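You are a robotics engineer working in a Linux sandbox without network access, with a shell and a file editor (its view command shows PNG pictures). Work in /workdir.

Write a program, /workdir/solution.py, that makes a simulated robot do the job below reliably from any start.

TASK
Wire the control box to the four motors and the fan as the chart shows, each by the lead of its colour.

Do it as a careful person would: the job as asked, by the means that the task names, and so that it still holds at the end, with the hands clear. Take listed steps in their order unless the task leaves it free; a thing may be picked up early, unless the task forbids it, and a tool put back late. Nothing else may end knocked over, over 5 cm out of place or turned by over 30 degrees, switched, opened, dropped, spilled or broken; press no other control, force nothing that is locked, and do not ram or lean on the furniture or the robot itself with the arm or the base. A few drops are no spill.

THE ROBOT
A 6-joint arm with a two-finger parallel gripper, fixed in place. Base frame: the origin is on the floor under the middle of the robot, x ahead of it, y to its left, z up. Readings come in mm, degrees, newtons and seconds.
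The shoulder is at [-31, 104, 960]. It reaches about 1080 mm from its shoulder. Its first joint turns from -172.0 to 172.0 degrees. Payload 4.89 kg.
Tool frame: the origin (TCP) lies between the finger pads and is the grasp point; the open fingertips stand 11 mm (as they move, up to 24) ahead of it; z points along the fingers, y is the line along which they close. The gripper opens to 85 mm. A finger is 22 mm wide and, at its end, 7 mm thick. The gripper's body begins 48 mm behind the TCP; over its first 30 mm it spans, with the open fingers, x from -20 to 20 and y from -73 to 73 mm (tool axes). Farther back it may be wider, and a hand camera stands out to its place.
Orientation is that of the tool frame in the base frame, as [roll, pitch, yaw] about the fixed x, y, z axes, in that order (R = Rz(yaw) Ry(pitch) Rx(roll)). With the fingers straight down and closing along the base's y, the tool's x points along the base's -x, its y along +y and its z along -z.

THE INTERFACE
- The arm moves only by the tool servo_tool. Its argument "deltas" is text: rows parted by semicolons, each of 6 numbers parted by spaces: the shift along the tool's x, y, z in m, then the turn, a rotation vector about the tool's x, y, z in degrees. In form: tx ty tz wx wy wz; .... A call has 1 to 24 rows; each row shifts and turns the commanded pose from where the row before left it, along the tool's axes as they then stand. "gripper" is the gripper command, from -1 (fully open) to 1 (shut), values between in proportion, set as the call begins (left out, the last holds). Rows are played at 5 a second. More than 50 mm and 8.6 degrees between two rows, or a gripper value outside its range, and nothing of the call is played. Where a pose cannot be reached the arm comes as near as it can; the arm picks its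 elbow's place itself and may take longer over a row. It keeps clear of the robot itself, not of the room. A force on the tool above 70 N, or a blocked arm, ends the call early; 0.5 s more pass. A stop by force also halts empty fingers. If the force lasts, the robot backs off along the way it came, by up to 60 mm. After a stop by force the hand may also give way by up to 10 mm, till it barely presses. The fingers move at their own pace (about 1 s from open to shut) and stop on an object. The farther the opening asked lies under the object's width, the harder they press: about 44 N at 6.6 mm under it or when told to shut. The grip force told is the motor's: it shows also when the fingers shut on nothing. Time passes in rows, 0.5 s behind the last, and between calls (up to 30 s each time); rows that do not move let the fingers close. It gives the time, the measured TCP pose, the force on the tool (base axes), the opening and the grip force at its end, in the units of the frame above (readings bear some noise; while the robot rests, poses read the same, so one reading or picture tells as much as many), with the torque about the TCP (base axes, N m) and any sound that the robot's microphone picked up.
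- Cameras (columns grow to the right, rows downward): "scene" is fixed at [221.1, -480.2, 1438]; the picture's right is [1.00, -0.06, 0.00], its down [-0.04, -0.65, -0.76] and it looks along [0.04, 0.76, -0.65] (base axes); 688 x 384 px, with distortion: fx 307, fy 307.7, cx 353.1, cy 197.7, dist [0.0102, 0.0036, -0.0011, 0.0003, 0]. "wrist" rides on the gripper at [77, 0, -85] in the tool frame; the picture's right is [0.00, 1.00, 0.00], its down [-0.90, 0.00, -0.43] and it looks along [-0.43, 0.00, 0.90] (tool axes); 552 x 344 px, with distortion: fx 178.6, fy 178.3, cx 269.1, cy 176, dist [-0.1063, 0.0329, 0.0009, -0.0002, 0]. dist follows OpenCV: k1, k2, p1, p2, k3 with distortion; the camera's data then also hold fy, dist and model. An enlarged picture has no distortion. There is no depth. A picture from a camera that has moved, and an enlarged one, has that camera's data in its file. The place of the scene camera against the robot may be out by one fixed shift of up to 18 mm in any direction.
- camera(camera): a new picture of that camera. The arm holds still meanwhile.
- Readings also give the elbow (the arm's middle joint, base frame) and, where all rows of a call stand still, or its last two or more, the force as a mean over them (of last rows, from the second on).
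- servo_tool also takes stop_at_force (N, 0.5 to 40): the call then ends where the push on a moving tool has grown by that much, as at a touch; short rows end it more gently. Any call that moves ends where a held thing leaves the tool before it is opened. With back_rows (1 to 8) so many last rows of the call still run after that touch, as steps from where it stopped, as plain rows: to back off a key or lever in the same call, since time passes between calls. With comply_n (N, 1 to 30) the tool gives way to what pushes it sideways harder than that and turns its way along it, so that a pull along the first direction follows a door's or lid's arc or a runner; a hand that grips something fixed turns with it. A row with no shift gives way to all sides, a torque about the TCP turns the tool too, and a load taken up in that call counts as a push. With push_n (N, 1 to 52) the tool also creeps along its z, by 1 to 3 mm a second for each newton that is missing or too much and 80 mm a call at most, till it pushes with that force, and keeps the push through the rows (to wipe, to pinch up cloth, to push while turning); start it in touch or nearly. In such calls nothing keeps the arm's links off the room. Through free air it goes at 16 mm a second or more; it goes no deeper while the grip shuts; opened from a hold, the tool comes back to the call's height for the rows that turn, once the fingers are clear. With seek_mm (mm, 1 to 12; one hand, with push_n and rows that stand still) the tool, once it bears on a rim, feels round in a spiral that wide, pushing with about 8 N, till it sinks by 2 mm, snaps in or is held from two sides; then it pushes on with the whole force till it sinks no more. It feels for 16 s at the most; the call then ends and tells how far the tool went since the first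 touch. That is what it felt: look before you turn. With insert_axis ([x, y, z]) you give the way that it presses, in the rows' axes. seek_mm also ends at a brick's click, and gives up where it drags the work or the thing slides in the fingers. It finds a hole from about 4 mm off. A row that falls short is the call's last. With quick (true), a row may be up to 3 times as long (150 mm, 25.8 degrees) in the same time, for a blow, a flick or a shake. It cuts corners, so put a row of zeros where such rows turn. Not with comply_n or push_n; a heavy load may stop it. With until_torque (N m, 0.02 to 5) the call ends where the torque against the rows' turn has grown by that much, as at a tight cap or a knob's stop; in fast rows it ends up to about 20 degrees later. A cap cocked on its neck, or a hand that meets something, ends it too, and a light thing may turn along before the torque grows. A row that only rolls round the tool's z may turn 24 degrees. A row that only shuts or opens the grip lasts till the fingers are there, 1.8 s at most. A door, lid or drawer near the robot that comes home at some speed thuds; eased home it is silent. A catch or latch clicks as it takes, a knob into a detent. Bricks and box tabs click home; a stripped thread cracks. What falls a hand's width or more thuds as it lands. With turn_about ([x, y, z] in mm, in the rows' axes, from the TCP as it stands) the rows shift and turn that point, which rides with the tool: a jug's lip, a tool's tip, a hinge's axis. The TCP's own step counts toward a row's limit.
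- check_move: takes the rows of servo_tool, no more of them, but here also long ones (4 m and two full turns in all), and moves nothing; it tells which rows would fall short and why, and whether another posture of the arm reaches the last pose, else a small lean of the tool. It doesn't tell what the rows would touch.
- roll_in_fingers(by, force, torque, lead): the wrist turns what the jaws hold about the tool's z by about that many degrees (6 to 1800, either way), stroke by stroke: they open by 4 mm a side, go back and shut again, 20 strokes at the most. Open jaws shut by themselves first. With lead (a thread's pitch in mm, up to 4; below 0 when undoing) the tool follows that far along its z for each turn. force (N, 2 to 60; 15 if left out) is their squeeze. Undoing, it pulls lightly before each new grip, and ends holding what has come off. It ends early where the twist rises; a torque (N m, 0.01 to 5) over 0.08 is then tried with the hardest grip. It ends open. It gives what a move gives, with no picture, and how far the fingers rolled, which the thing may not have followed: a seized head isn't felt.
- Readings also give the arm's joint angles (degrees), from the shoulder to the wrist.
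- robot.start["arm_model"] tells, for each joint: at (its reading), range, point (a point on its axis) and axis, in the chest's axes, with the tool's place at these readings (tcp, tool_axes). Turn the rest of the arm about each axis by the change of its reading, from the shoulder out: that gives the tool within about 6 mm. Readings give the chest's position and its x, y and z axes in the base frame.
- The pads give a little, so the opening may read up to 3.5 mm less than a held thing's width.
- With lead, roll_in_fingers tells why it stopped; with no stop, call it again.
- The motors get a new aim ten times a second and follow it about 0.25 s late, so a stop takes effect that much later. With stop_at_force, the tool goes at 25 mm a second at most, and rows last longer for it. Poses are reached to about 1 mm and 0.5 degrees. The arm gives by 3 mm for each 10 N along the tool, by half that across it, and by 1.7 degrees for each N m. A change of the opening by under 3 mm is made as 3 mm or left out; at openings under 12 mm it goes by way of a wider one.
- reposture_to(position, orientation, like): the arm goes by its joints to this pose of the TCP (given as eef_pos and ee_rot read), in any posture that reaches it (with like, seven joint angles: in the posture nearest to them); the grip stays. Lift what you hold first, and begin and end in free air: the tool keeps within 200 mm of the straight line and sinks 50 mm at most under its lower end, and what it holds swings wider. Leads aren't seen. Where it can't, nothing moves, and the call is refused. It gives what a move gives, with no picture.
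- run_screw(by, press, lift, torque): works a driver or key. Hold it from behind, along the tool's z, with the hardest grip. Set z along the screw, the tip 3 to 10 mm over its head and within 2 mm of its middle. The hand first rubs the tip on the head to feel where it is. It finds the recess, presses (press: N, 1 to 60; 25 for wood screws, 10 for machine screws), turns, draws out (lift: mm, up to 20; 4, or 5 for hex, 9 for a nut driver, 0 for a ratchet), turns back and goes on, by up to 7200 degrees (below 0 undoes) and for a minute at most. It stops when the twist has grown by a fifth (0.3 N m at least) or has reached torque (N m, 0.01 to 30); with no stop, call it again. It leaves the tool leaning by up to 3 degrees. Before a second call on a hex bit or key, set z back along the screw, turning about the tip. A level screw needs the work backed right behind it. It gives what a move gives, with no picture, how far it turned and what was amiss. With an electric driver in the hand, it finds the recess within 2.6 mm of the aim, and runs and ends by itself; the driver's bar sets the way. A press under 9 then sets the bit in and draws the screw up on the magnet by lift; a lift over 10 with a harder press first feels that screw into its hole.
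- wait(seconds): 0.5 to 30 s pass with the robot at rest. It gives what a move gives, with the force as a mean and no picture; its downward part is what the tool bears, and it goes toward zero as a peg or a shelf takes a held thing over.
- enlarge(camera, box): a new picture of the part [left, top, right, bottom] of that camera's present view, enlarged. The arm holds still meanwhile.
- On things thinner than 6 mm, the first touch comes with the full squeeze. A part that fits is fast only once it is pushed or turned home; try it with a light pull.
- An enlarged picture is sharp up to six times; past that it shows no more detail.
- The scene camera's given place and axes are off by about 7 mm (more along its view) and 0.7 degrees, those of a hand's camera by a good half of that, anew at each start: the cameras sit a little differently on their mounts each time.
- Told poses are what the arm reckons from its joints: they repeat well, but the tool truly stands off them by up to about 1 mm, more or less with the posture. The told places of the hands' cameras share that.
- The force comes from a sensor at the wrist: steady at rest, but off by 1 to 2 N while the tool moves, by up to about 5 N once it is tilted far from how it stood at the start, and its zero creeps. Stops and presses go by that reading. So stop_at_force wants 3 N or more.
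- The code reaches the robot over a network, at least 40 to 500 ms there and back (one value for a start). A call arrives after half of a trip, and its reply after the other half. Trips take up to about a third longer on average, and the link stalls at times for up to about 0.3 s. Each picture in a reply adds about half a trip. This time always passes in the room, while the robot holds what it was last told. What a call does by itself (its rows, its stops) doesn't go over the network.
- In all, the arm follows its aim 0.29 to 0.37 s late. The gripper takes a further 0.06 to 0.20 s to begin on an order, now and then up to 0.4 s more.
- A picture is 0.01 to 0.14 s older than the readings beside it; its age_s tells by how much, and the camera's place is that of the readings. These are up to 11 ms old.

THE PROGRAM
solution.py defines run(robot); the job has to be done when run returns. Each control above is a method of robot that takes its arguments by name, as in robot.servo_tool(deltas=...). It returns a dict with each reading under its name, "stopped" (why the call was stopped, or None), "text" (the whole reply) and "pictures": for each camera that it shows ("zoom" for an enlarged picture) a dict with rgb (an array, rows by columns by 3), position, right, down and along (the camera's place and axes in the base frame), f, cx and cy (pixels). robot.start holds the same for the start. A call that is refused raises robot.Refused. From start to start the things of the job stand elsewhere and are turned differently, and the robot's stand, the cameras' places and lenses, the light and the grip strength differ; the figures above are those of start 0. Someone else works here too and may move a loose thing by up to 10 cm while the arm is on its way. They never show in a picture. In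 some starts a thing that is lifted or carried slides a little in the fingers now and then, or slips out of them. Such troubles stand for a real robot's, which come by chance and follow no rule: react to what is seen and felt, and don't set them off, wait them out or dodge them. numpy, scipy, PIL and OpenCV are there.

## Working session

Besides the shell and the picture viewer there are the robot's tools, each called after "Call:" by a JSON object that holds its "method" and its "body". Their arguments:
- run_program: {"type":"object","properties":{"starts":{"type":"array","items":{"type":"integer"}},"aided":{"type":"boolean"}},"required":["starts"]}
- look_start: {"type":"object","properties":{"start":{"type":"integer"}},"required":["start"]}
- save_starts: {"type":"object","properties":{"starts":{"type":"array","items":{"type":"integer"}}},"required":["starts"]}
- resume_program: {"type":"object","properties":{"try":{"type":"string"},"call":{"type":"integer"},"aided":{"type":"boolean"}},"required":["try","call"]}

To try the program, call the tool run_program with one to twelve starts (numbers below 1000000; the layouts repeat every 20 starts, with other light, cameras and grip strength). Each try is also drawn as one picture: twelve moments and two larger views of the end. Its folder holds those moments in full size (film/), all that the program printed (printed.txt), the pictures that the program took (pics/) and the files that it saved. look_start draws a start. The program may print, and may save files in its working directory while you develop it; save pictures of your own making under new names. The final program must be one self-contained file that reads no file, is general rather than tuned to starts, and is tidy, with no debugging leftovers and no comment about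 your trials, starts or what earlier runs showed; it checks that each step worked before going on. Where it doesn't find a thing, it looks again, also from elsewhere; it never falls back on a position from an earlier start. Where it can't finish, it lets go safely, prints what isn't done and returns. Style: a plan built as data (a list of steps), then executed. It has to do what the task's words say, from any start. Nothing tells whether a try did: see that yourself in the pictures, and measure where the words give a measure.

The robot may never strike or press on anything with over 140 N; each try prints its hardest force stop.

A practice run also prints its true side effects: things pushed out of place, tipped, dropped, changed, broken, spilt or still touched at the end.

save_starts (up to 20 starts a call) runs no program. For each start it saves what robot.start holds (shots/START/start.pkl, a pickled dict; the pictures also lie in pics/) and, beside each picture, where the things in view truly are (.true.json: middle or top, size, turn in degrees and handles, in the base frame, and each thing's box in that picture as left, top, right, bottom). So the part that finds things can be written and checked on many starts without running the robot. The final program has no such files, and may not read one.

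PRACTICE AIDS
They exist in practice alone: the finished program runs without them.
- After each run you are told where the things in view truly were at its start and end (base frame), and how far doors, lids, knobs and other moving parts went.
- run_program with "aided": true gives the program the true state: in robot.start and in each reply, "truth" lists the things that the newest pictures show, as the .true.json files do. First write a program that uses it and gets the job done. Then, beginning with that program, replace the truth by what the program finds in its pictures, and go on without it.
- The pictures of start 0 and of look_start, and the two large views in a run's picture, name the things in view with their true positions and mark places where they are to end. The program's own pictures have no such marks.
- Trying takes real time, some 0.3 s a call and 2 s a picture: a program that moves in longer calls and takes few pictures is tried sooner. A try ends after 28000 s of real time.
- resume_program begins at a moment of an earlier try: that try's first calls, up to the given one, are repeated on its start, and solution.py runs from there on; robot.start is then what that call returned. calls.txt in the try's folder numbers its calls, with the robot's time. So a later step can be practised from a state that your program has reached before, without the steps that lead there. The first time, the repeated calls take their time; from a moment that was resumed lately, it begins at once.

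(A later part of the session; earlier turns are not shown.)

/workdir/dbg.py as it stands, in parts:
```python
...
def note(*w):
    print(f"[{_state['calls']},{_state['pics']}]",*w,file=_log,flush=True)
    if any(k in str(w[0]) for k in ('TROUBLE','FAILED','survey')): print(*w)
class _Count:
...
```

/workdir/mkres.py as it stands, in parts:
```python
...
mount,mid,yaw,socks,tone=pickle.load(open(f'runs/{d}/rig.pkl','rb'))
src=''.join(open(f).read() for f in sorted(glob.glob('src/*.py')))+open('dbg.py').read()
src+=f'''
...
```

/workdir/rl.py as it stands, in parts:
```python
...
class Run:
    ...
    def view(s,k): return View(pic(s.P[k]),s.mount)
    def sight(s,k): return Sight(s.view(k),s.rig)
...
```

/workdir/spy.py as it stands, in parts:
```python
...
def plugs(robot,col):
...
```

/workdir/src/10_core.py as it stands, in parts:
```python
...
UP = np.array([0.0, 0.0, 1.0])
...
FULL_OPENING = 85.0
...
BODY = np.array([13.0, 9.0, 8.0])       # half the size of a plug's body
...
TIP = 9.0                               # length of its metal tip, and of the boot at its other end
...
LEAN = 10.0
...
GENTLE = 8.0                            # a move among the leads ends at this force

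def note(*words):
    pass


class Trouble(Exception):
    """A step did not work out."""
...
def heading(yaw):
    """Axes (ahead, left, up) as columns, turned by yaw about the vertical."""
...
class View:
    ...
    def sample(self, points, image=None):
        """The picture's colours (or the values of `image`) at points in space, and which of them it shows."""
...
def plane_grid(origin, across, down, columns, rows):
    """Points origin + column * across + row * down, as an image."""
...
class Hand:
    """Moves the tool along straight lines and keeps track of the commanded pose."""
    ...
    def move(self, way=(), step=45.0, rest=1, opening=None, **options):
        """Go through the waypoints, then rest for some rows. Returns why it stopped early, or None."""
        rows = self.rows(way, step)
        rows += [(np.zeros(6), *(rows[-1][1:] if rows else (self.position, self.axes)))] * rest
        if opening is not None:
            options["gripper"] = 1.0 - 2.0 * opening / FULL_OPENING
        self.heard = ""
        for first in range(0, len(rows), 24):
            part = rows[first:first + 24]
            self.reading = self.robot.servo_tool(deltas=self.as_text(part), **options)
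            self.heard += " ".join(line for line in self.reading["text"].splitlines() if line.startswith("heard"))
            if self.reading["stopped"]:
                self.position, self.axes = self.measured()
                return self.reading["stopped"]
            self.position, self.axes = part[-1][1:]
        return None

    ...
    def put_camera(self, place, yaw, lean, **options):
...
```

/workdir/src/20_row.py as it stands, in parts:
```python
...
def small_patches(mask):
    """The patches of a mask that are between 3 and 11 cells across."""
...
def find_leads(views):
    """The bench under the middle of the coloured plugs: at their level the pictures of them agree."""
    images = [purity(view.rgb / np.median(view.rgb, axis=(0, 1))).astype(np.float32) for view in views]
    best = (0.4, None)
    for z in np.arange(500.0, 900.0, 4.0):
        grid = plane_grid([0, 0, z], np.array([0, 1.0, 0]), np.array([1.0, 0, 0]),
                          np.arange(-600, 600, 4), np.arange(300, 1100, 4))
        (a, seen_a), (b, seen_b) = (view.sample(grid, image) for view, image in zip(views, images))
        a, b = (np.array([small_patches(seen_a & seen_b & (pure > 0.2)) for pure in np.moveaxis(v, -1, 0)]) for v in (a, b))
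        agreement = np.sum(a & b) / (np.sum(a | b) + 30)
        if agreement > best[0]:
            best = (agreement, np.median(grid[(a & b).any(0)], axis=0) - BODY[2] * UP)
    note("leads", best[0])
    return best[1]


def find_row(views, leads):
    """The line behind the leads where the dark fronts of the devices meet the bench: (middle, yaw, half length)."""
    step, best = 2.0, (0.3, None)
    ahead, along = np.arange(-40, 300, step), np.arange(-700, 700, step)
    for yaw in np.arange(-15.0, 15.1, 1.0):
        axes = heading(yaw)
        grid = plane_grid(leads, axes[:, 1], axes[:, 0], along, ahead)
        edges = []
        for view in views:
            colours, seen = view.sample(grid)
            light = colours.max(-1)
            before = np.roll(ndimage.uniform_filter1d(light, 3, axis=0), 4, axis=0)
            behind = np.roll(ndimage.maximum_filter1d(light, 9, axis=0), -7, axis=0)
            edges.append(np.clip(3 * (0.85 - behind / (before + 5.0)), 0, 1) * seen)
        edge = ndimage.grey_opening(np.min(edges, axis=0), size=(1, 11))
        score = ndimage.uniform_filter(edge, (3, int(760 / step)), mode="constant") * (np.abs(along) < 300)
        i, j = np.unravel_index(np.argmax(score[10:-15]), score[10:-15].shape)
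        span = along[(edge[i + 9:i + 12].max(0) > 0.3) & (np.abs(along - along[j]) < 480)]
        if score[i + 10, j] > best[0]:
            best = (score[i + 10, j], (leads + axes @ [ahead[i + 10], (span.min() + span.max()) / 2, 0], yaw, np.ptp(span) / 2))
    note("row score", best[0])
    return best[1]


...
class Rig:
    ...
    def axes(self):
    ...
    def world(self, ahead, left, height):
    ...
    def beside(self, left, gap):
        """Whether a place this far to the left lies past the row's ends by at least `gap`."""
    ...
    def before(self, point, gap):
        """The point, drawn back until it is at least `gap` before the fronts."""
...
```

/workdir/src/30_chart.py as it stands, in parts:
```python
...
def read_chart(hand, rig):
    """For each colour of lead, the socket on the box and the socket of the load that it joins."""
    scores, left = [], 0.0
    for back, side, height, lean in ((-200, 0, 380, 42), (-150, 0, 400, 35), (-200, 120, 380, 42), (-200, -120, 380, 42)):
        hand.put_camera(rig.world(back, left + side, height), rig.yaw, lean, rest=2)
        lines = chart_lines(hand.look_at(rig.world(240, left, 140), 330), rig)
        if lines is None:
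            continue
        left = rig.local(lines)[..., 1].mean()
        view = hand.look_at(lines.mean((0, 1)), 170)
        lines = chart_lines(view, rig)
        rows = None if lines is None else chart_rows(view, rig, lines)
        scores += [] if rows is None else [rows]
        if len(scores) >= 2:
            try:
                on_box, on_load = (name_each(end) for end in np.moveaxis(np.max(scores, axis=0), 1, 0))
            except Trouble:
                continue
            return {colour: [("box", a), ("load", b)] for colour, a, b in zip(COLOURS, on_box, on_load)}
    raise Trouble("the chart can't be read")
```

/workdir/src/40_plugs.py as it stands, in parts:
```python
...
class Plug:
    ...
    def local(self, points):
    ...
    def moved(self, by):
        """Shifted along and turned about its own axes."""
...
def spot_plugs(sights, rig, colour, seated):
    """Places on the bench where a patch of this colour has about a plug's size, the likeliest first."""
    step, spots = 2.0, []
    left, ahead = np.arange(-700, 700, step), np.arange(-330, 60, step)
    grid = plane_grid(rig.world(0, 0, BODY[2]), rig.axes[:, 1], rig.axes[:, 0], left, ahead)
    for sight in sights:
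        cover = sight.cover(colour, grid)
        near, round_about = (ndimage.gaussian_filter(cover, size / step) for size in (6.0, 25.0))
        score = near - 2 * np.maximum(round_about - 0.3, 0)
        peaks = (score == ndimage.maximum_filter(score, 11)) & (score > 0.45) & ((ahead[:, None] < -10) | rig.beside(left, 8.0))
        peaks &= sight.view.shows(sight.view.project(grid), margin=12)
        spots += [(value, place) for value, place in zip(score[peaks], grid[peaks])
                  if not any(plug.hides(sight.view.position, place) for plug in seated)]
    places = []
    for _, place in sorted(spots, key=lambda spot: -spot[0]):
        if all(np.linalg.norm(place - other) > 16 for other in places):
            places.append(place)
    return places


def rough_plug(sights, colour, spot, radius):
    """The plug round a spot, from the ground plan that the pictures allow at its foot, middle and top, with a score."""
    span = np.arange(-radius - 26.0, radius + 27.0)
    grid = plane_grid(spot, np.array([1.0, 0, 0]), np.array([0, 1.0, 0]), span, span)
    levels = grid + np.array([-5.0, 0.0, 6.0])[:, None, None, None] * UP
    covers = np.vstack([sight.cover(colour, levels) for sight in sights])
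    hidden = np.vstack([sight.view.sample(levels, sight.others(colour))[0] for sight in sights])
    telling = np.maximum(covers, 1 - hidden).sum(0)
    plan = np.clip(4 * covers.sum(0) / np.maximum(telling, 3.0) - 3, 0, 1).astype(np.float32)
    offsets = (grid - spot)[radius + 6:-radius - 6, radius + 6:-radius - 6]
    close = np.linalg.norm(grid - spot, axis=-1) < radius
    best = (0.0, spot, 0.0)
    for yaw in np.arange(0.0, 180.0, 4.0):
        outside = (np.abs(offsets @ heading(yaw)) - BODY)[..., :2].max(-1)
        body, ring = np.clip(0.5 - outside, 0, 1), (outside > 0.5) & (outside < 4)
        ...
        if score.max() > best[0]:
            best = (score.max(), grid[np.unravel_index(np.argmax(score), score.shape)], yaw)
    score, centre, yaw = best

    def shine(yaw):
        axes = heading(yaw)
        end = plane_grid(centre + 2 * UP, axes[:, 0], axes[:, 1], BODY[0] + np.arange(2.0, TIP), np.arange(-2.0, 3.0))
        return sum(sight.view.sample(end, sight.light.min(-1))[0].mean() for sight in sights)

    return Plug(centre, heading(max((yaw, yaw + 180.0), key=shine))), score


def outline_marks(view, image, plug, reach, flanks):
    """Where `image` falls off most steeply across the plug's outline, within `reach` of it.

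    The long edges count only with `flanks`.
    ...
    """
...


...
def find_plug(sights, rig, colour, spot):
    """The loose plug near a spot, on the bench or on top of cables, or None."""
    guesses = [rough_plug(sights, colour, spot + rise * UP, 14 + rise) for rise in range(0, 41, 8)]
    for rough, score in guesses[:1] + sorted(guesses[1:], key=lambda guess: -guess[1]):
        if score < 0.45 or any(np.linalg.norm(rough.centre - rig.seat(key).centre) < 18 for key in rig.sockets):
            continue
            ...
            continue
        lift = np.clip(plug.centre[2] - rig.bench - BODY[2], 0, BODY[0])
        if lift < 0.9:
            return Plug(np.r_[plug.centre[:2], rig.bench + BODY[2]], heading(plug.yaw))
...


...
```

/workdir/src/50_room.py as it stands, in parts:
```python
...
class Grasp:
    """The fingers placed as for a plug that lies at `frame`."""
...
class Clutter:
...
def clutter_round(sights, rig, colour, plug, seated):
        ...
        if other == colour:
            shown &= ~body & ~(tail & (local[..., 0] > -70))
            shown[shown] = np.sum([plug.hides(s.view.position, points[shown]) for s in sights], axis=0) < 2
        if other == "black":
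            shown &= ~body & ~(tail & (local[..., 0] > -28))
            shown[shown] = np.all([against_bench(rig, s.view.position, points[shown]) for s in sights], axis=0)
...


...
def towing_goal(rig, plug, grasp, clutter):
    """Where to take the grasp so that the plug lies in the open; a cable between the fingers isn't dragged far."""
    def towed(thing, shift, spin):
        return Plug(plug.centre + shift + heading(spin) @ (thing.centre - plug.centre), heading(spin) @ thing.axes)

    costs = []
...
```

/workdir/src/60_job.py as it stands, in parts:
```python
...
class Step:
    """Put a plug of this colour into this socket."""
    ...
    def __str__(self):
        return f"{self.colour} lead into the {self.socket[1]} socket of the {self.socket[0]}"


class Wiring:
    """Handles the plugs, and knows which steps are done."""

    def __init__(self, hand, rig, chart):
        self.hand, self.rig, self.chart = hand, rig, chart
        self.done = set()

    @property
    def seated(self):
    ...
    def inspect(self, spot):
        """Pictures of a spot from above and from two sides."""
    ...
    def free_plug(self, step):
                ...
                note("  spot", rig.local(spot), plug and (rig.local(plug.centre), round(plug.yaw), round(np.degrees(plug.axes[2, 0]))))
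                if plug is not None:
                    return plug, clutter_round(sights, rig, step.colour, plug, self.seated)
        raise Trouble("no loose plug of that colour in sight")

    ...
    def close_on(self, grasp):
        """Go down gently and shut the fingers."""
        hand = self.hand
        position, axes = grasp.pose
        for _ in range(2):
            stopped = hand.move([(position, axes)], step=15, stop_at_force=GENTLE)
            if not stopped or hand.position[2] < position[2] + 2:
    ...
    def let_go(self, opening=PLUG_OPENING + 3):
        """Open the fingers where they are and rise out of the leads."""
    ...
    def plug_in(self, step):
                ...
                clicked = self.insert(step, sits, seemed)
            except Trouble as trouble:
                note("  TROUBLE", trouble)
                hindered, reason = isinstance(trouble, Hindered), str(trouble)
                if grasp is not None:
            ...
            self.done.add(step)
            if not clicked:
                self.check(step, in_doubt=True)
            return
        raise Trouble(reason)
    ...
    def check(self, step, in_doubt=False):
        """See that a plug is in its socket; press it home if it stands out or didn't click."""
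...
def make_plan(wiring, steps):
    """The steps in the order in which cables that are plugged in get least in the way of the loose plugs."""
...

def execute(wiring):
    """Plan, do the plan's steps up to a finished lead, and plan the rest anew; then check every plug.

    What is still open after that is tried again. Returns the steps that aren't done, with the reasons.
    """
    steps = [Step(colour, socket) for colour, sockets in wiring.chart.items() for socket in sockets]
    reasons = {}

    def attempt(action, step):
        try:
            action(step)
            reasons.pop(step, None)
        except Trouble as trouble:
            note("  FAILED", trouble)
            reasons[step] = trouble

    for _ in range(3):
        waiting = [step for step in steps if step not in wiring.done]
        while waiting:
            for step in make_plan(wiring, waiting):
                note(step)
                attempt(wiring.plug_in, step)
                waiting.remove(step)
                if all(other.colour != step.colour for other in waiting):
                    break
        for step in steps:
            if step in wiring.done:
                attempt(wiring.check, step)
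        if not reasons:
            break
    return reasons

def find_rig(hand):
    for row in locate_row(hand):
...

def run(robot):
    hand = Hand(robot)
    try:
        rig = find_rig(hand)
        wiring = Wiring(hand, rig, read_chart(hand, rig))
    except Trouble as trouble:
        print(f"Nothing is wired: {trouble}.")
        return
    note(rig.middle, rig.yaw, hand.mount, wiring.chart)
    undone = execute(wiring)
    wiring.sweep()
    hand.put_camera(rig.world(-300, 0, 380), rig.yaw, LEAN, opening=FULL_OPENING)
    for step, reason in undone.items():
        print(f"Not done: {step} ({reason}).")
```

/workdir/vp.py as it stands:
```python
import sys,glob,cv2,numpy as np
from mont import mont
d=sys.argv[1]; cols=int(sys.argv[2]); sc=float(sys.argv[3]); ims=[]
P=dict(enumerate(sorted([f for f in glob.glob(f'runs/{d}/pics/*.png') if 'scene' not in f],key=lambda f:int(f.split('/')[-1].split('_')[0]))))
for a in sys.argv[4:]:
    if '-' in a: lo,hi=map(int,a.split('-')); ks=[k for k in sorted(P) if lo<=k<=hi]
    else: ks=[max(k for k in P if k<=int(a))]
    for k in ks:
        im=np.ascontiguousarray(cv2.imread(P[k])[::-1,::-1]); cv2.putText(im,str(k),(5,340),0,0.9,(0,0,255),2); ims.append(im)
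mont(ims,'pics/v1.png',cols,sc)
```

```bash
cd /workdir && python - <<'E'
s=open('src/40_plugs.py').read()
a=s.index('    score, centre, yaw = best\n'); b=s.index('def outline_marks')
s=s[:a]+'''    score, centre, yaw = best
    return Plug(centre, heading(yaw)), score


def tip_shine(sights, plug):
    """How light the pictures are where this plug's metal tip would be."""
    end = plane_grid(plug.centre + 2 * UP, *plug.axes.T[:2], BODY[0] + np.arange(2.0, TIP), np.arange(-2.0, 3.0))
    return sum(sight.view.sample(end, sight.light.min(-1))[0].mean() for sight in sights)


'''+s[b:]
s=s.replace('''        lift = np.clip(plug''','''        plug = max(plug, plug.moved(np.r_[np.zeros(5), 180.0]), key=lambda end: tip_shine(sights, end))
        lift = np.clip(plug''').replace("if lift < 0.9:","if lift < 1.2:")
open('src/40_plugs.py','w').write(s)
s=open('src/60_job.py').read()
s=s.replace('''                if plug is not None:
                    return plug, clutter''','''                if plug is not None and np.linalg.norm(plug.centre - spot) > 12:
                    sights = self.inspect(plug.centre)
                    plug = find_plug(sights, rig, step.colour, np.r_[plug.centre[:2], spot[2]])
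                if plug is not None:
                    return plug, clutter''')
open('src/60_job.py','w').write(s)
E
python t_occ.py 016_start26 019_start40 019_start38| sed 's/np.float[0-9]*//g;s/array//g' | tail -7; python mkres.py 020_start100 yell yelb blul blub blal; grep -n -A1 "INJECTED drop \[ -69" runs/020_start100/log.txt; sed -n 380,386p runs/020_start100/calls.txt
```

```text
  211 blue [-52. 124.] (([-53. , 127.1,   9.2]), 29, -5) [((0.94), 40)] was 
  224 blue [-78. 108.] (([-52.9, 127. ,   8. ]), 29, 0) [((0.55), 41)] was 
  agreeing [40, 41, 41, 42, 42] 0.5
019_start40
  agreeing [34, 44, 45, 47, 47] 0.5
019_start38
  agreeing [40, 48, 51, 51, 51] 0.5
107:[380,127]   INJECTED drop [ -69.6 -140.4   84. ] 0.0
108-[380,127]   TROUBLE injected
380 618.5 s servo_tool
381 620.5 s servo_tool
382 623.8 s servo_tool
383 625.0 s servo_tool
384 627.0 s servo_tool
385 627.1 s enlarge
386 629.5 s servo_tool
```

Call:
{"method": "resume_program", "body": {"try": "020_start100", "call": 383}}

```text
start 100: the program ran to its end; ended at 1021 s after 251 calls; force stops 0; side effects: none; picture: runs/021_start100/film.png
truly, at the start (base frame, mm): red lead middle [534.0, 335.0, 743.0]; red plug middle [631.0, 396.0, 748.0], turned -78.0 degrees; red plug middle [650.0, 322.0, 748.0], turned -76.0 degrees; green lead middle [494.0, 224.0, 743.0]; green plug middle [605.0, 257.0, 748.0], turned -90.0 degrees; green plug middle [601.0, 184.0, 748.0], turned -95.0 degrees; blue lead middle [547.0, 38.0, 743.0]; blue plug middle [647.0, 97.0, 748.0], turned -79.0 degrees; blue plug middle [662.0, 23.0, 748.0], turned -79.0 degrees; yellow lead middle [457.0, -132.0, 743.0]; yellow plug middle [554.0, -69.0, 748.0], turned -77.0 degrees; yellow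 plug middle [572.0, -143.0, 748.0], turned -77.0 degrees; black lead middle [552.0, -217.0, 743.0]; black plug middle [655.0, -163.0, 748.0], turned -81.0 degrees; black plug middle [666.0, -238.0, 748.0], turned -81.0 degrees
truly, at the end (base frame, mm): red lead middle [601.0, 242.0, 761.0]; red plug middle [697.0, 360.0, 776.0], turned -90.0 degrees; red plug middle [697.0, 124.0, 776.0], turned -90.0 degrees; green lead middle [590.0, 218.0, 756.0]; green plug middle [697.0, 265.0, 776.0], turned -90.0 degrees; green plug middle [697.0, 168.0, 776.0], turned -90.0 degrees; blue lead middle [594.0, -9.0, 757.0]; blue plug middle [697.0, 80.0, 776.0], turned -90.0 degrees; blue plug middle [697.0, -100.0, 776.0], turned -90.0 degrees; yellow lead middle [594.0, -94.0, 756.0]; yellow plug middle [697.0, -8.0, 776.0], turned -90.0 degrees; yellow plug middle [696.0, -185.0, 776.0], turned -89.0 degrees; black lead middle [622.0, -117.0, 766.0]; black plug middle [697.0, 36.0, 776.0], turned -90.0 degrees; black plug middle [697.0, -270.0, 776.0], turned -90.0 degrees; wiring chart middle [933.0, 177.0, 873.0], turned -90.0 degrees
  TROUBLE the fingers hold more than the plug
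{}
```

```bash
cd /workdir && cut -c1-140 runs/021_start100/log.txt | grep -v lying | head -32; grep seat runs/021_start100/log.txt | sed 's/lead into the//;s/socket of the//' | tail -10
```

```text
[7,4] plan 3.04 ['blab', 'grel', 'greb', 'redb', 'redl']
[7,4] black lead into the FAN socket of the box
[19,10]    rough [ -63. -133.   32.] 0.88 [ -63.7 -132.    36.5] 40
[19,10]   spot [ -46. -146.    8.] (array([ -63.7, -132. ,   36.5]), 41, 2)
[25,13]    rough [ -62.7 -133.    32. ] 0.88 [ -63.6 -131.9   36.3] 44
[25,13]   clutter 0 True
[28,14]   hover [-0.2  1.5  0. ] 0.6 20.0
[30,14]   width 19.2
[30,14]   TROUBLE the fingers hold more than the plug
[45,20]    rough [ -66. -121.    8.] 0.79 [ -66.8 -120.     7.8] 19
[45,20]    rough [ -67. -121.   16.] 0.91 [ -67.3 -121.2   18.4] 50
[45,20]   spot [ -62. -126.    8.] (array([ -67.3, -121.2,   18.4]), 46, -16)
[51,23]    rough [ -65.4 -122.2    8. ] 0.8 [ -66.1 -119.8    8.8] 22
[51,23]   clutter 229 True
[51,23]   tow [16. -0.  0.] 0 25.0 16 16 by [-0. 30.  0.] 0
[55,23]   tow width 18.5
[56,23]   towed None [-0.3 -1.   0.9]
[71,29]    rough [-67. -93.   8.] 0.89 [-67.4 -93.9  11.7] 51
[71,29]   spot [-66. -96.   8.] (array([-67.4, -93.9,  11.7]), 52, -16)
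[71,29]   clutter 0 True
[74,30]   hover [-0.1 -0.3 -0. ] 0.1 47.0
[76,30]   width 18.0
[77,31]   in fingers [ 1.6 -0.1 -1.2] 0.0 18.0
[79,31]   carried None [-0.  -0.9  1.4] 18.0
[80,32]   in fingers [ 1.8  0.6 -1.1] 0.0 18.0
[81,32]   aim [0. 0. 0.] -0.4 [-0.2  0.3  0.4]
[85,32]   push -6.5/7 -3.8/14 -0.1/11* 0.1/18 [ 0.1 -0.2  0.6]
[95,35] plan 0.74 ['grel', 'greb', 'redb', 'redl']
[95,35] green lead into the Y socket of the load
[107,41]    rough [-105.  212.    8.] 0.96 [-104.9  211.7    8.7] 57
[107,41]   spot [-104.  212.    8.] (array([-104.9,  211.7,    8. ]), 0, 0)
[107,41]   clutter 0 True
[227,75]   seat red  X  box [ 0.4 -0.3  0. ] 52.0
[229,76]   seat red  X  load [0.3 0.1 0. ] 51.0
[231,77]   seat green  Y  box [0.5 0.1 0. ] 52.0
[233,78]   seat green  Y  load [0.8 0.3 0. ] 50.0
[235,79]   seat blue  Z  box [0.4 0.2 0. ] 52.0
[237,80]   seat blue  Z  load [ 1.3 -0.1  0. ] 46.0
[239,81]   seat yellow  FEED  box [0.4 0.1 0. ] 52.0
[241,82]   seat yellow  FEED  load [ 0.2 -0.2  0. ] 48.0
[243,83]   seat black  FAN  box [ 2.  -0.3  0. ] 49.0
[245,84]   seat black  FAN  load [0.1 0.2 0. ] 42.0
```

```bash
cd /workdir && python - <<'E'
s=open('src/40_plugs.py').read()
s=s.replace('''    guesses = [rough_plug(sights, colour, spot + rise * UP, 14 + rise) for rise in range(0, 41, 8)]
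    for rough, score in guesses[:1] + sorted(guesses[1:], key=lambda guess: -guess[1]):
''','''    guesses = [rough_plug(sights, colour, spot + rise * UP, 14 + rise) for rise in range(0, 41, 8)]
    for rough, score in sorted(guesses, key=lambda guess: -guess[1]):
''')
open('src/40_plugs.py','w').write(s)

s=open('src/60_job.py').read()
s=s.replace('''    """Handles the plugs, and knows which steps are done."""''','''    """Handles the plugs. `done` holds the steps whose plugs are in, `faults` what is amiss with any step."""''')
s=s.replace('''        self.done = set()

''','''        self.steps = [Step(colour, socket) for colour, sockets in chart.items() for socket in sockets]
        self.done = set()
        self.faults = {step: "not begun" for step in self.steps}

''',1)
s=s.replace('''            if not clicked:
                self.check(step, in_doubt=True)
''','''            self.check(step, in_doubt=not clicked)
''')
a=s.index('def execute'); b=s.index('def find_rig')
s=s[:a]+'''def execute(wiring):
    """Plan, do the plan's steps up to a finished lead, and plan the rest anew; then check every plug again.

    What is amiss after that is tried again.
    """
    def attempt(action, step):
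        try:
            action(step)
            wiring.faults.pop(step, None)
        except Trouble as trouble:
            note("  FAILED", trouble)
            wiring.faults[step] = str(trouble)

    for _ in range(3):
        waiting = [step for step in wiring.steps if step not in wiring.done]
        while waiting:
            for step in make_plan(wiring, waiting):
                note(step)
                attempt(wiring.plug_in, step)
                waiting.remove(step)
                if all(other.colour != step.colour for other in waiting):
                    break
        for step in wiring.steps:
            if step in wiring.done:
                attempt(wiring.check, step)
        if not wiring.faults:
            break


'''+s[b:]
a=s.index('def run(robot)')
s=s[:a]+'''def run(robot):
    hand, wiring = Hand(robot), None
    try:
        rig = find_rig(hand)
        wiring = Wiring(hand, rig, read_chart(hand, rig))
        note(rig.middle, rig.yaw, hand.mount, wiring.chart)
        execute(wiring)
    except (Trouble, robot.Refused) as trouble:
        print(f"Stopped: {trouble}.")
    if wiring is None:
        print("Not done: no lead is plugged in.")
        return
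    wiring.let_go()
    hand.put_camera(wiring.rig.world(-300, 0, 380), wiring.rig.yaw, LEAN, opening=FULL_OPENING)
    for step, fault in wiring.faults.items():
        print(f"Not done: {step} ({fault}).")
'''
s=s.replace('''        except Trouble as trouble:
            note("survey", trouble)
''','''        except Trouble:
            note("survey failed")
''')
open('src/60_job.py','w').write(s)
E
cat > build.py <<'E'
import glob,re,ast
src=''.join(open(f).read() for f in sorted(glob.glob('src/*.py')))
src=src.replace('def note(*words):\n    pass\n\n\n','')
src=''.join(l for l in src.splitlines(True) if not re.match(r'\s*note\(',l) and '# DEBUG' not in l)
ast.parse(src); open('final.py','w').write(src)
for n,l in enumerate(src.splitlines(),1):
    if len(l)>120: print(n,l)
E
python build.py; python -m pyflakes final.py 2>&1 | head; wc -l final.py
```

```text
257         a, b = (np.array([small_patches(seen_a & seen_b & (pure > 0.2)) for pure in np.moveaxis(v, -1, 0)]) for v in (a, b))
283             best = (score[i + 10, j], (leads + axes @ [ahead[i + 10], (span.min() + span.max()) / 2, 0], yaw, np.ptp(span) / 2))
489     before = plane_grid(rig.world(0, 0, 0), rig.axes[:, 1], rig.axes[:, 0], np.arange(-half, half, 4), np.arange(-70, -30, 4))
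490     rig.tone = np.median(np.vstack([colours[seen] for colours, seen in (view.sample(before) for view in views)]), axis=0)
523         at = np.stack(np.meshgrid(np.arange(start, stop, 1 / 400), row + np.arange(-half_height, half_height, 1 / 105)), -1)
544     for back, side, height, lean in ((-200, 0, 380, 42), (-150, 0, 400, 35), (-200, 120, 380, 42), (-200, -120, 380, 42)):
629         peaks = (score == ndimage.maximum_filter(score, 11)) & (score > 0.45) & ((ahead[:, None] < -10) | rig.beside(left, 8.0))
747     top = plane_grid(plug.centre + BODY[2] * plug.axes[:, 2], *plug.axes.T[:2], np.arange(-10.0, 11.0), np.arange(-6.0, 7.0))
832     tail = (np.abs(local[..., 1]) < 7 + np.maximum(-20 - local[..., 0], 0) / 4) & (local[..., 0] < 0) & (local[..., 2] < 9)
843     standing = [plane_grid(other.centre, *other.axes.T[:2], np.arange(-21, 14, 2), np.arange(-16, 17, 2)) for other in seated]
884         way = [(towed(plug, share * shift, share * spin), Grasp(towed(grasp.frame, share * shift, share * spin), grasp.opening))
951         searches = (((300, 0, -300), 250, loose), ((450, 150, -150, -450), 190, loose), ((400, 130, -130, -400), 290, 1))
1026             way = [(back, hand.axes), (np.r_[back[:2], above[2]], hand.axes), (rig.before(above, 60), axes), (above, axes)]
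1042                 stopped = hand.move([(hand.position + 1.5 * UP, hand.axes), (position + 1.5 * UP, axes)], step=12, stop_at_force=GENTLE)
python3.13: No module named pyflakes
1288 final.py
```

```bash
cd /workdir && python - <<'E'
def sub(f,*pairs):
    s=open(f).read()
    for a,b in pairs:
        assert a in s,(f,a)
        s=s.replace(a,b)
    open(f,'w').write(s)
sub('src/10_core.py',
('options["gripper"] = 1.0 - 2.0 * opening / FULL_OPENING','options["gripper"] = max(1.0 - 2.0 * opening / FULL_OPENING, -1.0)'))
sub('src/20_row.py',
('''        (a, seen_a), (b, seen_b) = (view.sample(grid, image) for view, image in zip(views, images))
        a, b = (np.array([small_patches(seen_a & seen_b & (pure > 0.2)) for pure in np.moveaxis(v, -1, 0)]) for v in (a, b))
''','''        pures, seen = zip(*(view.sample(grid, image) for view, image in zip(views, images)))
        a, b = (np.array([small_patches(np.all(seen, axis=0) & (one > 0.2)) for one in np.moveaxis(pure, -1, 0)])
                for pure in pures)
'''),
('''        span = along[(edge[i + 9:i + 12].max(0) > 0.3) & (np.abs(along - along[j]) < 480)]
        if score[i + 10, j] > best[0]:
            best = (score[i + 10, j], (leads + axes @ [ahead[i + 10], (span.min() + span.max()) / 2, 0], yaw, np.ptp(span) / 2))
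''','''        i += 10
        if score[i, j] > best[0]:
            span = along[(edge[i - 1:i + 2].max(0) > 0.3) & (np.abs(along - along[j]) < 480)]
            best = (score[i, j], (leads + axes @ [ahead[i], (span.min() + span.max()) / 2, 0], yaw, np.ptp(span) / 2))
'''),
('''    before = plane_grid(rig.world(0, 0, 0), rig.axes[:, 1], rig.axes[:, 0], np.arange(-half, half, 4), np.arange(-70, -30, 4))
    rig.tone = np.median(np.vstack([colours[seen] for colours, seen in (view.sample(before) for view in views)]), axis=0)
''','''    strip = plane_grid(rig.world(0, 0, 0), *rig.axes.T[:2], np.arange(-70, -30, 4), np.arange(-half, half, 4))
    samples = [view.sample(strip) for view in views]
    rig.tone = np.median(np.vstack([colours[seen] for colours, seen in samples]), axis=0)
'''))
sub('src/30_chart.py',
('''        at = np.stack(np.meshgrid(np.arange(start, stop, 1 / 400), row + np.arange(-half_height, half_height, 1 / 105)), -1)
''','''        across, down = np.arange(start, stop, 1 / 400), row + np.arange(-half_height, half_height, 1 / 105)
        at = np.stack(np.meshgrid(across, down), -1)
'''),
('''    for back, side, height, lean in ((-200, 0, 380, 42), (-150, 0, 400, 35), (-200, 120, 380, 42), (-200, -120, 380, 42)):
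''','''    stations = ((-200, 0, 380, 42), (-150, 0, 400, 35), (-200, 120, 380, 42), (-200, -120, 380, 42))
    for back, side, height, lean in stations:
'''))
sub('src/40_plugs.py',
('''    for sight in sights:
        cover = sight.cover(colour, grid)
''','''    open_bench = (ahead[:, None] < -10) | rig.beside(left, 8.0)
    for sight in sights:
        cover = sight.cover(colour, grid)
'''),
("(score > 0.45) & ((ahead[:, None] < -10) | rig.beside(left, 8.0))","(score > 0.45) & open_bench"),
("np.arange(-10.0, 11.0), np.arange(-6.0, 7.0))","np.arange(-10, 11), np.arange(-6, 7))"))
sub('src/50_room.py',
('''    tail = (np.abs(local[..., 1]) < 7 + np.maximum(-20 - local[..., 0], 0) / 4) & (local[..., 0] < 0) & (local[..., 2] < 9)
''','''    along, aside, above = np.moveaxis(local, -1, 0)
    tail = (along < 0) & (np.abs(aside) < 7 + np.maximum(-20 - along, 0) / 4) & (above < 9)
'''),
("(local[..., 0] > -70)","(along > -70)"),("(local[..., 0] > -28)","(along > -28)"),
('''np.arange(-21, 14, 2), np.arange(-16, 17, 2)) for other in seated]''','''np.arange(-21, 14, 2), np.arange(-16, 17, 2))
                for other in seated]'''),
('''    def towed(thing, shift, spin):
        return Plug(plug.centre + shift + heading(spin) @ (thing.centre - plug.centre), heading(spin) @ thing.axes)
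''','''    def towed(shift, spin):
        moved, frame = (Plug(plug.centre + shift + heading(spin) @ (at.centre - plug.centre), heading(spin) @ at.axes)
                        for at in (plug, grasp.frame))
        return moved, Grasp(frame, grasp.opening)
'''),
('''        way = [(towed(plug, share * shift, share * spin), Grasp(towed(grasp.frame, share * shift, share * spin), grasp.opening))
               for share in (0.33, 0.67, 1.0)]
''','''        way = [towed(share * shift, share * spin) for share in (0.33, 0.67, 1.0)]
'''))
sub('src/60_job.py',
('''        searches = (((300, 0, -300), 250, loose), ((450, 150, -150, -450), 190, loose), ((400, 130, -130, -400), 290, 1))
''','''        searches = (((300, 0, -300), 250, loose),
                    ((450, 150, -150, -450), 190, loose),
                    ((400, 130, -130, -400), 290, 1))
'''),
('''            way = [(back, hand.axes), (np.r_[back[:2], above[2]], hand.axes), (rig.before(above, 60), axes), (above, axes)]
''','''            lifted = np.r_[back[:2], above[2]]
            way = [(back, hand.axes), (lifted, hand.axes), (rig.before(above, 60), axes), (above, axes)]
'''),
('''                stopped = hand.move([(hand.position + 1.5 * UP, hand.axes), (position + 1.5 * UP, axes)], step=12, stop_at_force=GENTLE)
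                note("  towed", stopped and stopped[:18], hand.force)
''','''                way = [(hand.position + 1.5 * UP, hand.axes), (position + 1.5 * UP, axes)]
                hand.move(way, step=12, stop_at_force=GENTLE)
                note("  towed", hand.reading["stopped"] and hand.reading["stopped"][:18], hand.force)
'''),
('''        hand = self.hand
        hand.move(rest=2, opening=opening)
''','''        hand = self.hand
        opening = max(opening, hand.width)
        hand.move(rest=2, opening=opening)
'''))
E
python build.py; python t_row.py 019_start36 018_start33 | head -3 | cut -c1-150; python t_occ.py 019_start40 020_start106 018_start33 018_start27 019_start36 016_start22| sed 's/np.float[0-9]*//g;s/array//g' | tail -22; sed -n '/^# -* the job/,$p' final.py | sed -n 1,5p
```

```text
runs/018_start33 [728. 136. 740.] (array([814.,  49., 740.]), 0.0, 347.0) [0.58, 0.47] [809.  45. 777.]
runs/019_start36 [652. 146. 744.] (array([760.,  46., 744.]), 0.0, 346.0) [0.71, 0.54] [759.  45. 776.]
019_start40
  agreeing [34, 44, 45, 47, 47] 0.5
020_start106
  43 green [-114.   30.] (([-115.3,   30.9,    8. ]), -50, 0) [((0.96), 47)] was [-115.3,   30.9,    8.1]), -50, 5)
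  agreeing [39, 44, 46, 47, 47] 0.5
018_start33
  agreeing [32, 36, 46, 46, 47] 0.5
018_start27
  agreeing [35, 44, 45, 47, 48] 0.5
019_start36
  agreeing [45, 46, 46, 50, 51] 0.5
016_start22
  agreeing [29, 42, 49, 50, 51] 0.5
# ---------------------------------------------------------------- the job

class Hindered(Trouble):
    """Something at the plug is in the way of the fingers."""
```

```bash
cd /workdir && cat src/*.py dbg.py stress.py > solution.py && sed -i "s/if any(k in str(w\[0\]) for k in ('TROUBLE','FAILED','survey'))/if any(k in str(w[0]) for k in ('FAILED','survey'))/" solution.py dbg.py
```

```text
(no output)
```

Call:
{"method": "run_program", "body": {"starts": [102,107,108,109,111,115], "aided": true}}

```text
start 102: the program ran to its end; ended at 942 s after 582 calls; force stops 0; side effects: none; picture: runs/022_start102/film.png
truly, at the start (base frame, mm): red lead middle [573.0, 366.0, 743.0]; red plug middle [677.0, 419.0, 748.0], turned -82.0 degrees; red plug middle [687.0, 343.0, 748.0], turned -82.0 degrees; green lead middle [611.0, 209.0, 743.0]; green plug middle [725.0, 228.0, 748.0], turned -100.0 degrees; green plug middle [712.0, 153.0, 748.0], turned -100.0 degrees; blue lead middle [650.0, 57.0, 743.0]; blue plug middle [766.0, 59.0, 748.0], turned -108.0 degrees; blue plug middle [742.0, -14.0, 748.0], turned -108.0 degrees; yellow lead middle [598.0, -168.0, 744.0]; yellow plug middle [680.0, -86.0, 748.0], turned -67.0 degrees; yellow plug middle [712.0, -155.0, 748.0], turned -66.0 degrees; black lead middle [596.0, -222.0, 744.0]; black plug middle [713.0, -230.0, 748.0], turned -112.0 degrees; black plug middle [681.0, -298.0, 748.0], turned -111.0 degrees
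truly, at the end (base frame, mm): red lead middle [701.0, 242.0, 761.0]; red plug middle [797.0, 360.0, 776.0], turned -90.0 degrees; red plug middle [797.0, 125.0, 776.0], turned -90.0 degrees; green lead middle [690.0, 220.0, 756.0]; green plug middle [797.0, 265.0, 776.0], turned -90.0 degrees; green plug middle [797.0, 168.0, 776.0], turned -90.0 degrees; blue lead middle [694.0, -9.0, 756.0]; blue plug middle [797.0, 80.0, 776.0], turned -90.0 degrees; blue plug middle [797.0, -100.0, 776.0], turned -90.0 degrees; yellow lead middle [694.0, -96.0, 757.0]; yellow plug middle [797.0, -8.0, 776.0], turned -89.0 degrees; yellow plug middle [797.0, -184.0, 776.0], turned -90.0 degrees; black lead middle [722.0, -116.0, 763.0]; black plug middle [797.0, 36.0, 776.0], turned -90.0 degrees; black plug middle [797.0, -270.0, 776.0], turned -90.0 degrees

start 107: the program ran to its end; ended at 857 s after 527 calls; force stops 0; side effects: none; picture: runs/022_start107/film.png
truly, at the start (base frame, mm): red lead middle [580.0, 365.0, 742.0]; red plug middle [696.0, 370.0, 748.0], turned -107.0 degrees; red plug middle [674.0, 297.0, 748.0], turned -107.0 degrees; green lead middle [684.0, 214.0, 743.0]; green plug middle [796.0, 243.0, 748.0], turned -95.0 degrees; green plug middle [790.0, 167.0, 748.0], turned -95.0 degrees; blue lead middle [640.0, 25.0, 743.0]; blue plug middle [750.0, 61.0, 748.0], turned -90.0 degrees; blue plug middle [749.0, -15.0, 748.0], turned -94.0 degrees; yellow lead middle [571.0, -65.0, 742.0]; yellow plug middle [683.0, -28.0, 748.0], turned -88.0 degrees; yellow plug middle [679.0, -104.0, 748.0], turned -92.0 degrees; black lead middle [592.0, -285.0, 743.0]; black plug middle [678.0, -207.0, 748.0], turned -67.0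 degrees; black plug middle [708.0, -277.0, 748.0], turned -67.0 degrees
truly, at the end (base frame, mm): red lead middle [751.0, 243.0, 761.0]; red plug middle [847.0, 360.0, 776.0], turned -90.0 degrees; red plug middle [847.0, 125.0, 777.0], turned -90.0 degrees; green lead middle [740.0, 218.0, 756.0]; green plug middle [847.0, 266.0, 776.0], turned -90.0 degrees; green plug middle [847.0, 169.0, 776.0], turned -90.0 degrees; blue lead middle [744.0, -10.0, 757.0]; blue plug middle [847.0, 80.0, 776.0], turned -89.0 degrees; blue plug middle [847.0, -100.0, 776.0], turned -90.0 degrees; yellow lead middle [744.0, -94.0, 756.0]; yellow plug middle [847.0, -8.0, 776.0], turned -90.0 degrees; yellow plug middle [847.0, -185.0, 776.0], turned -90.0 degrees; black lead middle [772.0, -117.0, 766.0]; black plug middle [847.0, 36.0, 776.0], turned -90.0 degrees; black plug middle [847.0, -270.0, 776.0], turned -90.0 degrees

start 108: the program ran to its end; ended at 1188 s after 644 calls; force stops 0; side effects: none; picture: runs/022_start108/film.png
truly, at the start (base frame, mm): red lead middle [659.0, 388.0, 743.0]; red plug middle [773.0, 411.0, 748.0], turned -98.0 degrees; red plug middle [762.0, 336.0, 748.0], turned -98.0 degrees; green lead middle [612.0, 278.0, 743.0]; green plug middle [727.0, 289.0, 748.0], turned -103.0 degrees; green plug middle [710.0, 215.0, 748.0], turned -103.0 degrees; blue lead middle [701.0, 90.0, 743.0]; blue plug middle [799.0, 153.0, 748.0], turned -77.0 degrees; blue plug middle [817.0, 79.0, 748.0], turned -77.0 degrees; yellow lead middle [679.0, -136.0, 743.0]; yellow plug middle [770.0, -64.0, 748.0], turned -70.0 degrees; yellow plug middle [795.0, -136.0, 748.0], turned -70.0 degrees; black lead middle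 [621.0, -226.0, 744.0]; black plug middle [729.0, -179.0, 748.0], turned -84.0 degrees; black plug middle [732.0, -259.0, 748.0], turned -89.0 degrees
truly, at the end (base frame, mm): red lead middle [751.0, 293.0, 761.0]; red plug middle [847.0, 410.0, 776.0], turned -89.0 degrees; red plug middle [847.0, 175.0, 776.0], turned -90.0 degrees; green lead middle [740.0, 267.0, 756.0]; green plug middle [847.0, 315.0, 776.0], turned -90.0 degrees; green plug middle [847.0, 219.0, 776.0], turned -90.0 degrees; blue lead middle [744.0, 40.0, 757.0]; blue plug middle [847.0, 130.0, 776.0], turned -89.0 degrees; blue plug middle [847.0, -50.0, 776.0], turned -91.0 degrees; yellow lead middle [744.0, -46.0, 756.0]; yellow plug middle [847.0, 42.0, 776.0], turned -89.0 degrees; yellow plug middle [847.0, -135.0, 776.0], turned -90.0 degrees; black lead middle [772.0, -66.0, 766.0]; black plug middle [847.0, 86.0, 776.0], turned -90.0 degrees; black plug middle [847.0, -220.0, 776.0], turned -90.0 degrees

start 109: the program ran to its end; ended at 1375 s after 683 calls; force stops 0; side effects: none; picture: runs/022_start109/film.png
truly, at the start (base frame, mm): red lead middle [758.0, 292.0, 743.0]; red plug middle [860.0, 348.0, 748.0], turned -80.0 degrees; red plug middle [873.0, 273.0, 748.0], turned -80.0 degrees; green lead middle [707.0, 173.0, 743.0]; green plug middle [822.0, 188.0, 748.0], turned -102.0 degrees; green plug middle [806.0, 114.0, 748.0], turned -102.0 degrees; blue lead middle [734.0, 14.0, 743.0]; blue plug middle [849.0, -4.0, 748.0], turned -118.0 degrees; blue plug middle [813.0, -71.0, 748.0], turned -118.0 degrees; yellow lead middle [754.0, -173.0, 743.0]; yellow plug middle [866.0, -144.0, 748.0], turned -95.0 degrees; yellow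 plug middle [860.0, -219.0, 748.0], turned -95.0 degrees; black lead middle [724.0, -315.0, 743.0]; black plug middle [838.0, -333.0, 748.0], turned -118.0 degrees; black plug middle [802.0, -400.0, 748.0], turned -118.0 degrees
truly, at the end (base frame, mm): red lead middle [801.0, 192.0, 761.0]; red plug middle [897.0, 310.0, 776.0], turned -90.0 degrees; red plug middle [897.0, 74.0, 776.0], turned -90.0 degrees; green lead middle [790.0, 166.0, 756.0]; green plug middle [897.0, 215.0, 776.0], turned -90.0 degrees; green plug middle [897.0, 118.0, 776.0], turned -90.0 degrees; blue lead middle [794.0, -60.0, 757.0]; blue plug middle [897.0, 30.0, 776.0], turned -89.0 degrees; blue plug middle [897.0, -150.0, 776.0], turned -90.0 degrees; yellow lead middle [794.0, -147.0, 757.0]; yellow plug middle [897.0, -58.0, 777.0], turned -90.0 degrees; yellow plug middle [897.0, -235.0, 776.0], turned -90.0 degrees; black lead middle [821.0, -166.0, 767.0]; black plug middle [897.0, -14.0, 776.0], turned -89.0 degrees; black plug middle [897.0, -320.0, 777.0], turned -90.0 degrees

start 111: the program ran to its end; ended at 1191 s after 605 calls; force stops 0; side effects: none; picture: runs/022_start111/film.png
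truly, at the start (base frame, mm): red lead middle [510.0, 221.0, 744.0]; red plug middle [599.0, 294.0, 748.0], turned -68.0 degrees; red plug middle [627.0, 224.0, 748.0], turned -70.0 degrees; green lead middle [485.0, 121.0, 744.0]; green plug middle [599.0, 100.0, 748.0], turned -118.0 degrees; green plug middle [563.0, 36.0, 748.0], turned -120.0 degrees; blue lead middle [513.0, -122.0, 743.0]; blue plug middle [604.0, -54.0, 748.0], turned -77.0 degrees; blue plug middle [632.0, -127.0, 748.0], turned -74.0 degrees; yellow lead middle [451.0, -146.0, 744.0]; yellow plug middle [563.0, -119.0, 748.0], turned -95.0 degrees; yellow plug middle [558.0, -195.0, 748.0], turned -97.0 degrees; black lead middle [449.0, -275.0, 743.0]; black plug middle [560.0, -309.0, 748.0], turned -126.0 degrees; black plug middle [515.0, -370.0, 748.0], turned -126.0 degrees
truly, at the end (base frame, mm): red lead middle [602.0, 141.0, 757.0]; red plug middle [697.0, 260.0, 776.0], turned -90.0 degrees; red plug middle [697.0, 24.0, 776.0], turned -90.0 degrees; green lead middle [589.0, 116.0, 756.0]; green plug middle [697.0, 165.0, 775.0], turned -89.0 degrees; green plug middle [697.0, 68.0, 776.0], turned -90.0 degrees; blue lead middle [594.0, -111.0, 756.0]; blue plug middle [697.0, -20.0, 776.0], turned -90.0 degrees; blue plug middle [697.0, -200.0, 776.0], turned -90.0 degrees; yellow lead middle [594.0, -196.0, 756.0]; yellow plug middle [697.0, -108.0, 776.0], turned -90.0 degrees; yellow plug middle [697.0, -285.0, 776.0], turned -90.0 degrees; black lead middle [622.0, -217.0, 766.0]; black plug middle [697.0, -64.0, 776.0], turned -90.0 degrees; black plug middle [697.0, -370.0, 776.0], turned -90.0 degrees

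start 115: the program ran to its end; ended at 958 s after 610 calls; force stops 0; side effects: none; picture: runs/022_start115/film.png
truly, at the start (base frame, mm): red lead middle [542.0, 366.0, 744.0]; red plug middle [651.0, 416.0, 748.0], turned -83.0 degrees; red plug middle [651.0, 341.0, 748.0], turned -83.0 degrees; green lead middle [538.0, 268.0, 745.0]; green plug middle [650.0, 287.0, 748.0], turned -98.0 degrees; green plug middle [641.0, 213.0, 748.0], turned -100.0 degrees; blue lead middle [492.0, 168.0, 743.0]; blue plug middle [608.0, 144.0, 748.0], turned -120.0 degrees; blue plug middle [565.0, 81.0, 748.0], turned -123.0 degrees; yellow lead middle [555.0, -55.0, 743.0]; yellow plug middle [663.0, -12.0, 748.0], turned -88.0 degrees; yellow plug middle [666.0, -88.0, 748.0], turned -88.0 degrees; black lead middle [593.0, -346.0, 743.0]; black plug middle [659.0, -250.0, 748.0], turned -54.0 degrees; black plug middle [703.0, -312.0, 748.0], turned -54.0 degrees; wiring chart middle [975.0, -15.0, 873.0], turned -91.0 degrees
truly, at the end (base frame, mm): red lead middle [602.0, 293.0, 757.0]; red plug middle [697.0, 410.0, 776.0], turned -90.0 degrees; red plug middle [697.0, 174.0, 776.0], turned -91.0 degrees; green lead middle [590.0, 263.0, 756.0]; green plug middle [697.0, 316.0, 776.0], turned -90.0 degrees; green plug middle [697.0, 218.0, 776.0], turned -90.0 degrees; blue lead middle [594.0, 40.0, 757.0]; blue plug middle [697.0, 130.0, 776.0], turned -90.0 degrees; blue plug middle [697.0, -50.0, 776.0], turned -90.0 degrees; yellow lead middle [594.0, -45.0, 756.0]; yellow plug middle [697.0, 42.0, 776.0], turned -90.0 degrees; yellow plug middle [697.0, -135.0, 776.0], turned -90.0 degrees; black lead middle [622.0,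 -66.0, 766.0]; black plug middle [697.0, 86.0, 776.0], turned -89.0 degrees; black plug middle [697.0, -220.0, 776.0], turned -90.0 degrees
```

```bash
cd /workdir && python ev.py 022 | grep -c INJECTED; python ev.py 022 | grep -v "TROUBLE injected\|INJECTED\|tow \[" | cut -c1-130; python ev.py 022 | grep -c "tow \["; for s in 102 107 108 109 111 115; do echo -n "$(grep -c ' push ' runs/022_start$s/log.txt) "; done; grep -h " seat " runs/022*/log.txt | awk '{print $NF}' | sort -n | head -3
```

```text
35
== runs/022_start102 580,195
== runs/022_start107 525,180
== runs/022_start108 642,217
== runs/022_start109 681,214
   yell [248,90] HEARD thud
   yelb [357,123] push -6.3/8 -3.8/17 -3.3/23 -2.4/29 -2.2/38 -1.9/44 [-1.9 -0.1 1.3]
   yelb [363,124] seat yellow lead into the FEED socket of the box [-2.3 0.3 0. ] 50.0
   yelb [371,124] push -2.1/7 -1.9/17 -1.5/25 -1.0/33 [-1. 0.1 0.7]
   yelb [377,125] seat yellow lead into the FEED socket of the box [-1.7 0.7 0. ] 50.0
   yelb [386,125] push -1.5/6 -1.2/16 -1.0/22 -0.7/30 -0.3/40 [-0.3 0.3 0.5]
   blal [624,201] push -5.4/6 -4.0/14 -2.7/21 -2.5/27 -1.9/36 [-1.9 -0.6 1.4]
   blal [630,202] seat black lead into the FAN socket of the load [-2. 1.2 0. ] 50.0
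   blal [660,210] seat yellow lead into the FEED socket of the box [-1.1 -0.7 0. ] 50.0
== runs/022_start111 603,204
== runs/022_start115 608,204
   redl [279,98] HEARD thud
12
10 10 10 14 10 10 42.0
42.0
42.0
```

```bash
cd /workdir && awk -F'[][,]' '($2>=335 && $2<=392)||($2>=600 && $2<=645)' runs/022_start109/log.txt | grep -v "lying\|rough" | cut -c1-125; python vp.py 022_start109 4 0.7 121-125 199-202 210; grep -h " seat " runs/022_start109/log.txt | tail -10 | sed 's/lead into the//;s/socket of the//'
```

```text
[341,120]   spot [ -48. -100.    8.] (array([-49.3, -98.5,   8. ]), 16, 0)
[341,120]   clutter 0 True
[344,121]   hover [ 0.5  0.1 -0. ] 1.7 47.0
[346,121]   width 17.8
[347,122]   in fingers [ 2.2  0.4 -2.5] 0.0 17.8
[349,122]   carried None [ 0.2 -0.2  0.5] 17.8
[350,123]   in fingers [ 2.1  0.2 -2. ] 0.0 17.8
[351,123]   aim [-0. -0.  0.] 0.0 [0.6 0.5 0.4]
[357,123]   push -6.3/8 -3.8/17 -3.3/23 -2.4/29 -2.2/38 -1.9/44 [-1.9 -0.1  1.3]
[363,124]   seat yellow lead into the FEED socket of the box [-2.3  0.3  0. ] 50.0
[371,124]   push -2.1/7 -1.9/17 -1.5/25 -1.0/33 [-1.   0.1  0.7]
[377,125]   seat yellow lead into the FEED socket of the box [-1.7  0.7  0. ] 50.0
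[386,125]   push -1.5/6 -1.2/16 -1.0/22 -0.7/30 -0.3/40 [-0.3  0.3  0.5]
[392,126]   seat yellow lead into the FEED socket of the box [-0.6  0.5 -0. ] 50.0
[609,198]   spot [ -76. -274.    8.] (array([ -76.7, -274.9,    8. ]), -61, 0)
[609,198]   clutter 2 True
[612,199]   hover [ 1.4  0.6 -0. ] 1.0 48.0
[614,199]   width 17.8
[615,200]   in fingers [ 3.7  0.2 -3.3] 0.0 17.8
[617,200]   carried None [-0.5 -0.9  1. ] 17.8
[618,201]   in fingers [ 2.9 -0.  -2.5] 0.0 17.8
[619,201]   aim [-0. -0.  0.] 0.3 [-0.  -0.4  0.3]
[624,201]   push -5.4/6 -4.0/14 -2.7/21 -2.5/27 -1.9/36 [-1.9 -0.6  1.4]
[630,202]   seat black lead into the FAN socket of the load [-2.   1.2  0. ] 50.0
[640,202]   push -2.0/6 -1.8/16 0.8/19 0.9/27 1.6/32* 2.0/37 [ 2.  -0.4  0.4]
[650,205]   seat red  X  load [1.5 0.2 0. ] 50.0
[652,206]   seat green  Y  box [0.5 0.3 0. ] 54.0
[654,207]   seat green  Y  load [1.  0.3 0. ] 54.0
[656,208]   seat blue  Z  box [0.1 0.3 0. ] 54.0
[658,209]   seat blue  Z  load [1.7 0.5 0. ] 47.0
[660,210]   seat yellow  FEED  box [-1.1 -0.7  0. ] 50.0
[675,211]   seat yellow  FEED  box [0.8 0.2 0. ] 51.0
[677,212]   seat yellow  FEED  load [0.7 0.1 0. ] 54.0
[679,213]   seat black  FAN  box [0.1 0.  0. ] 51.0
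[681,214]   seat black  FAN  load [0.3 0.3 0. ] 45.0
```

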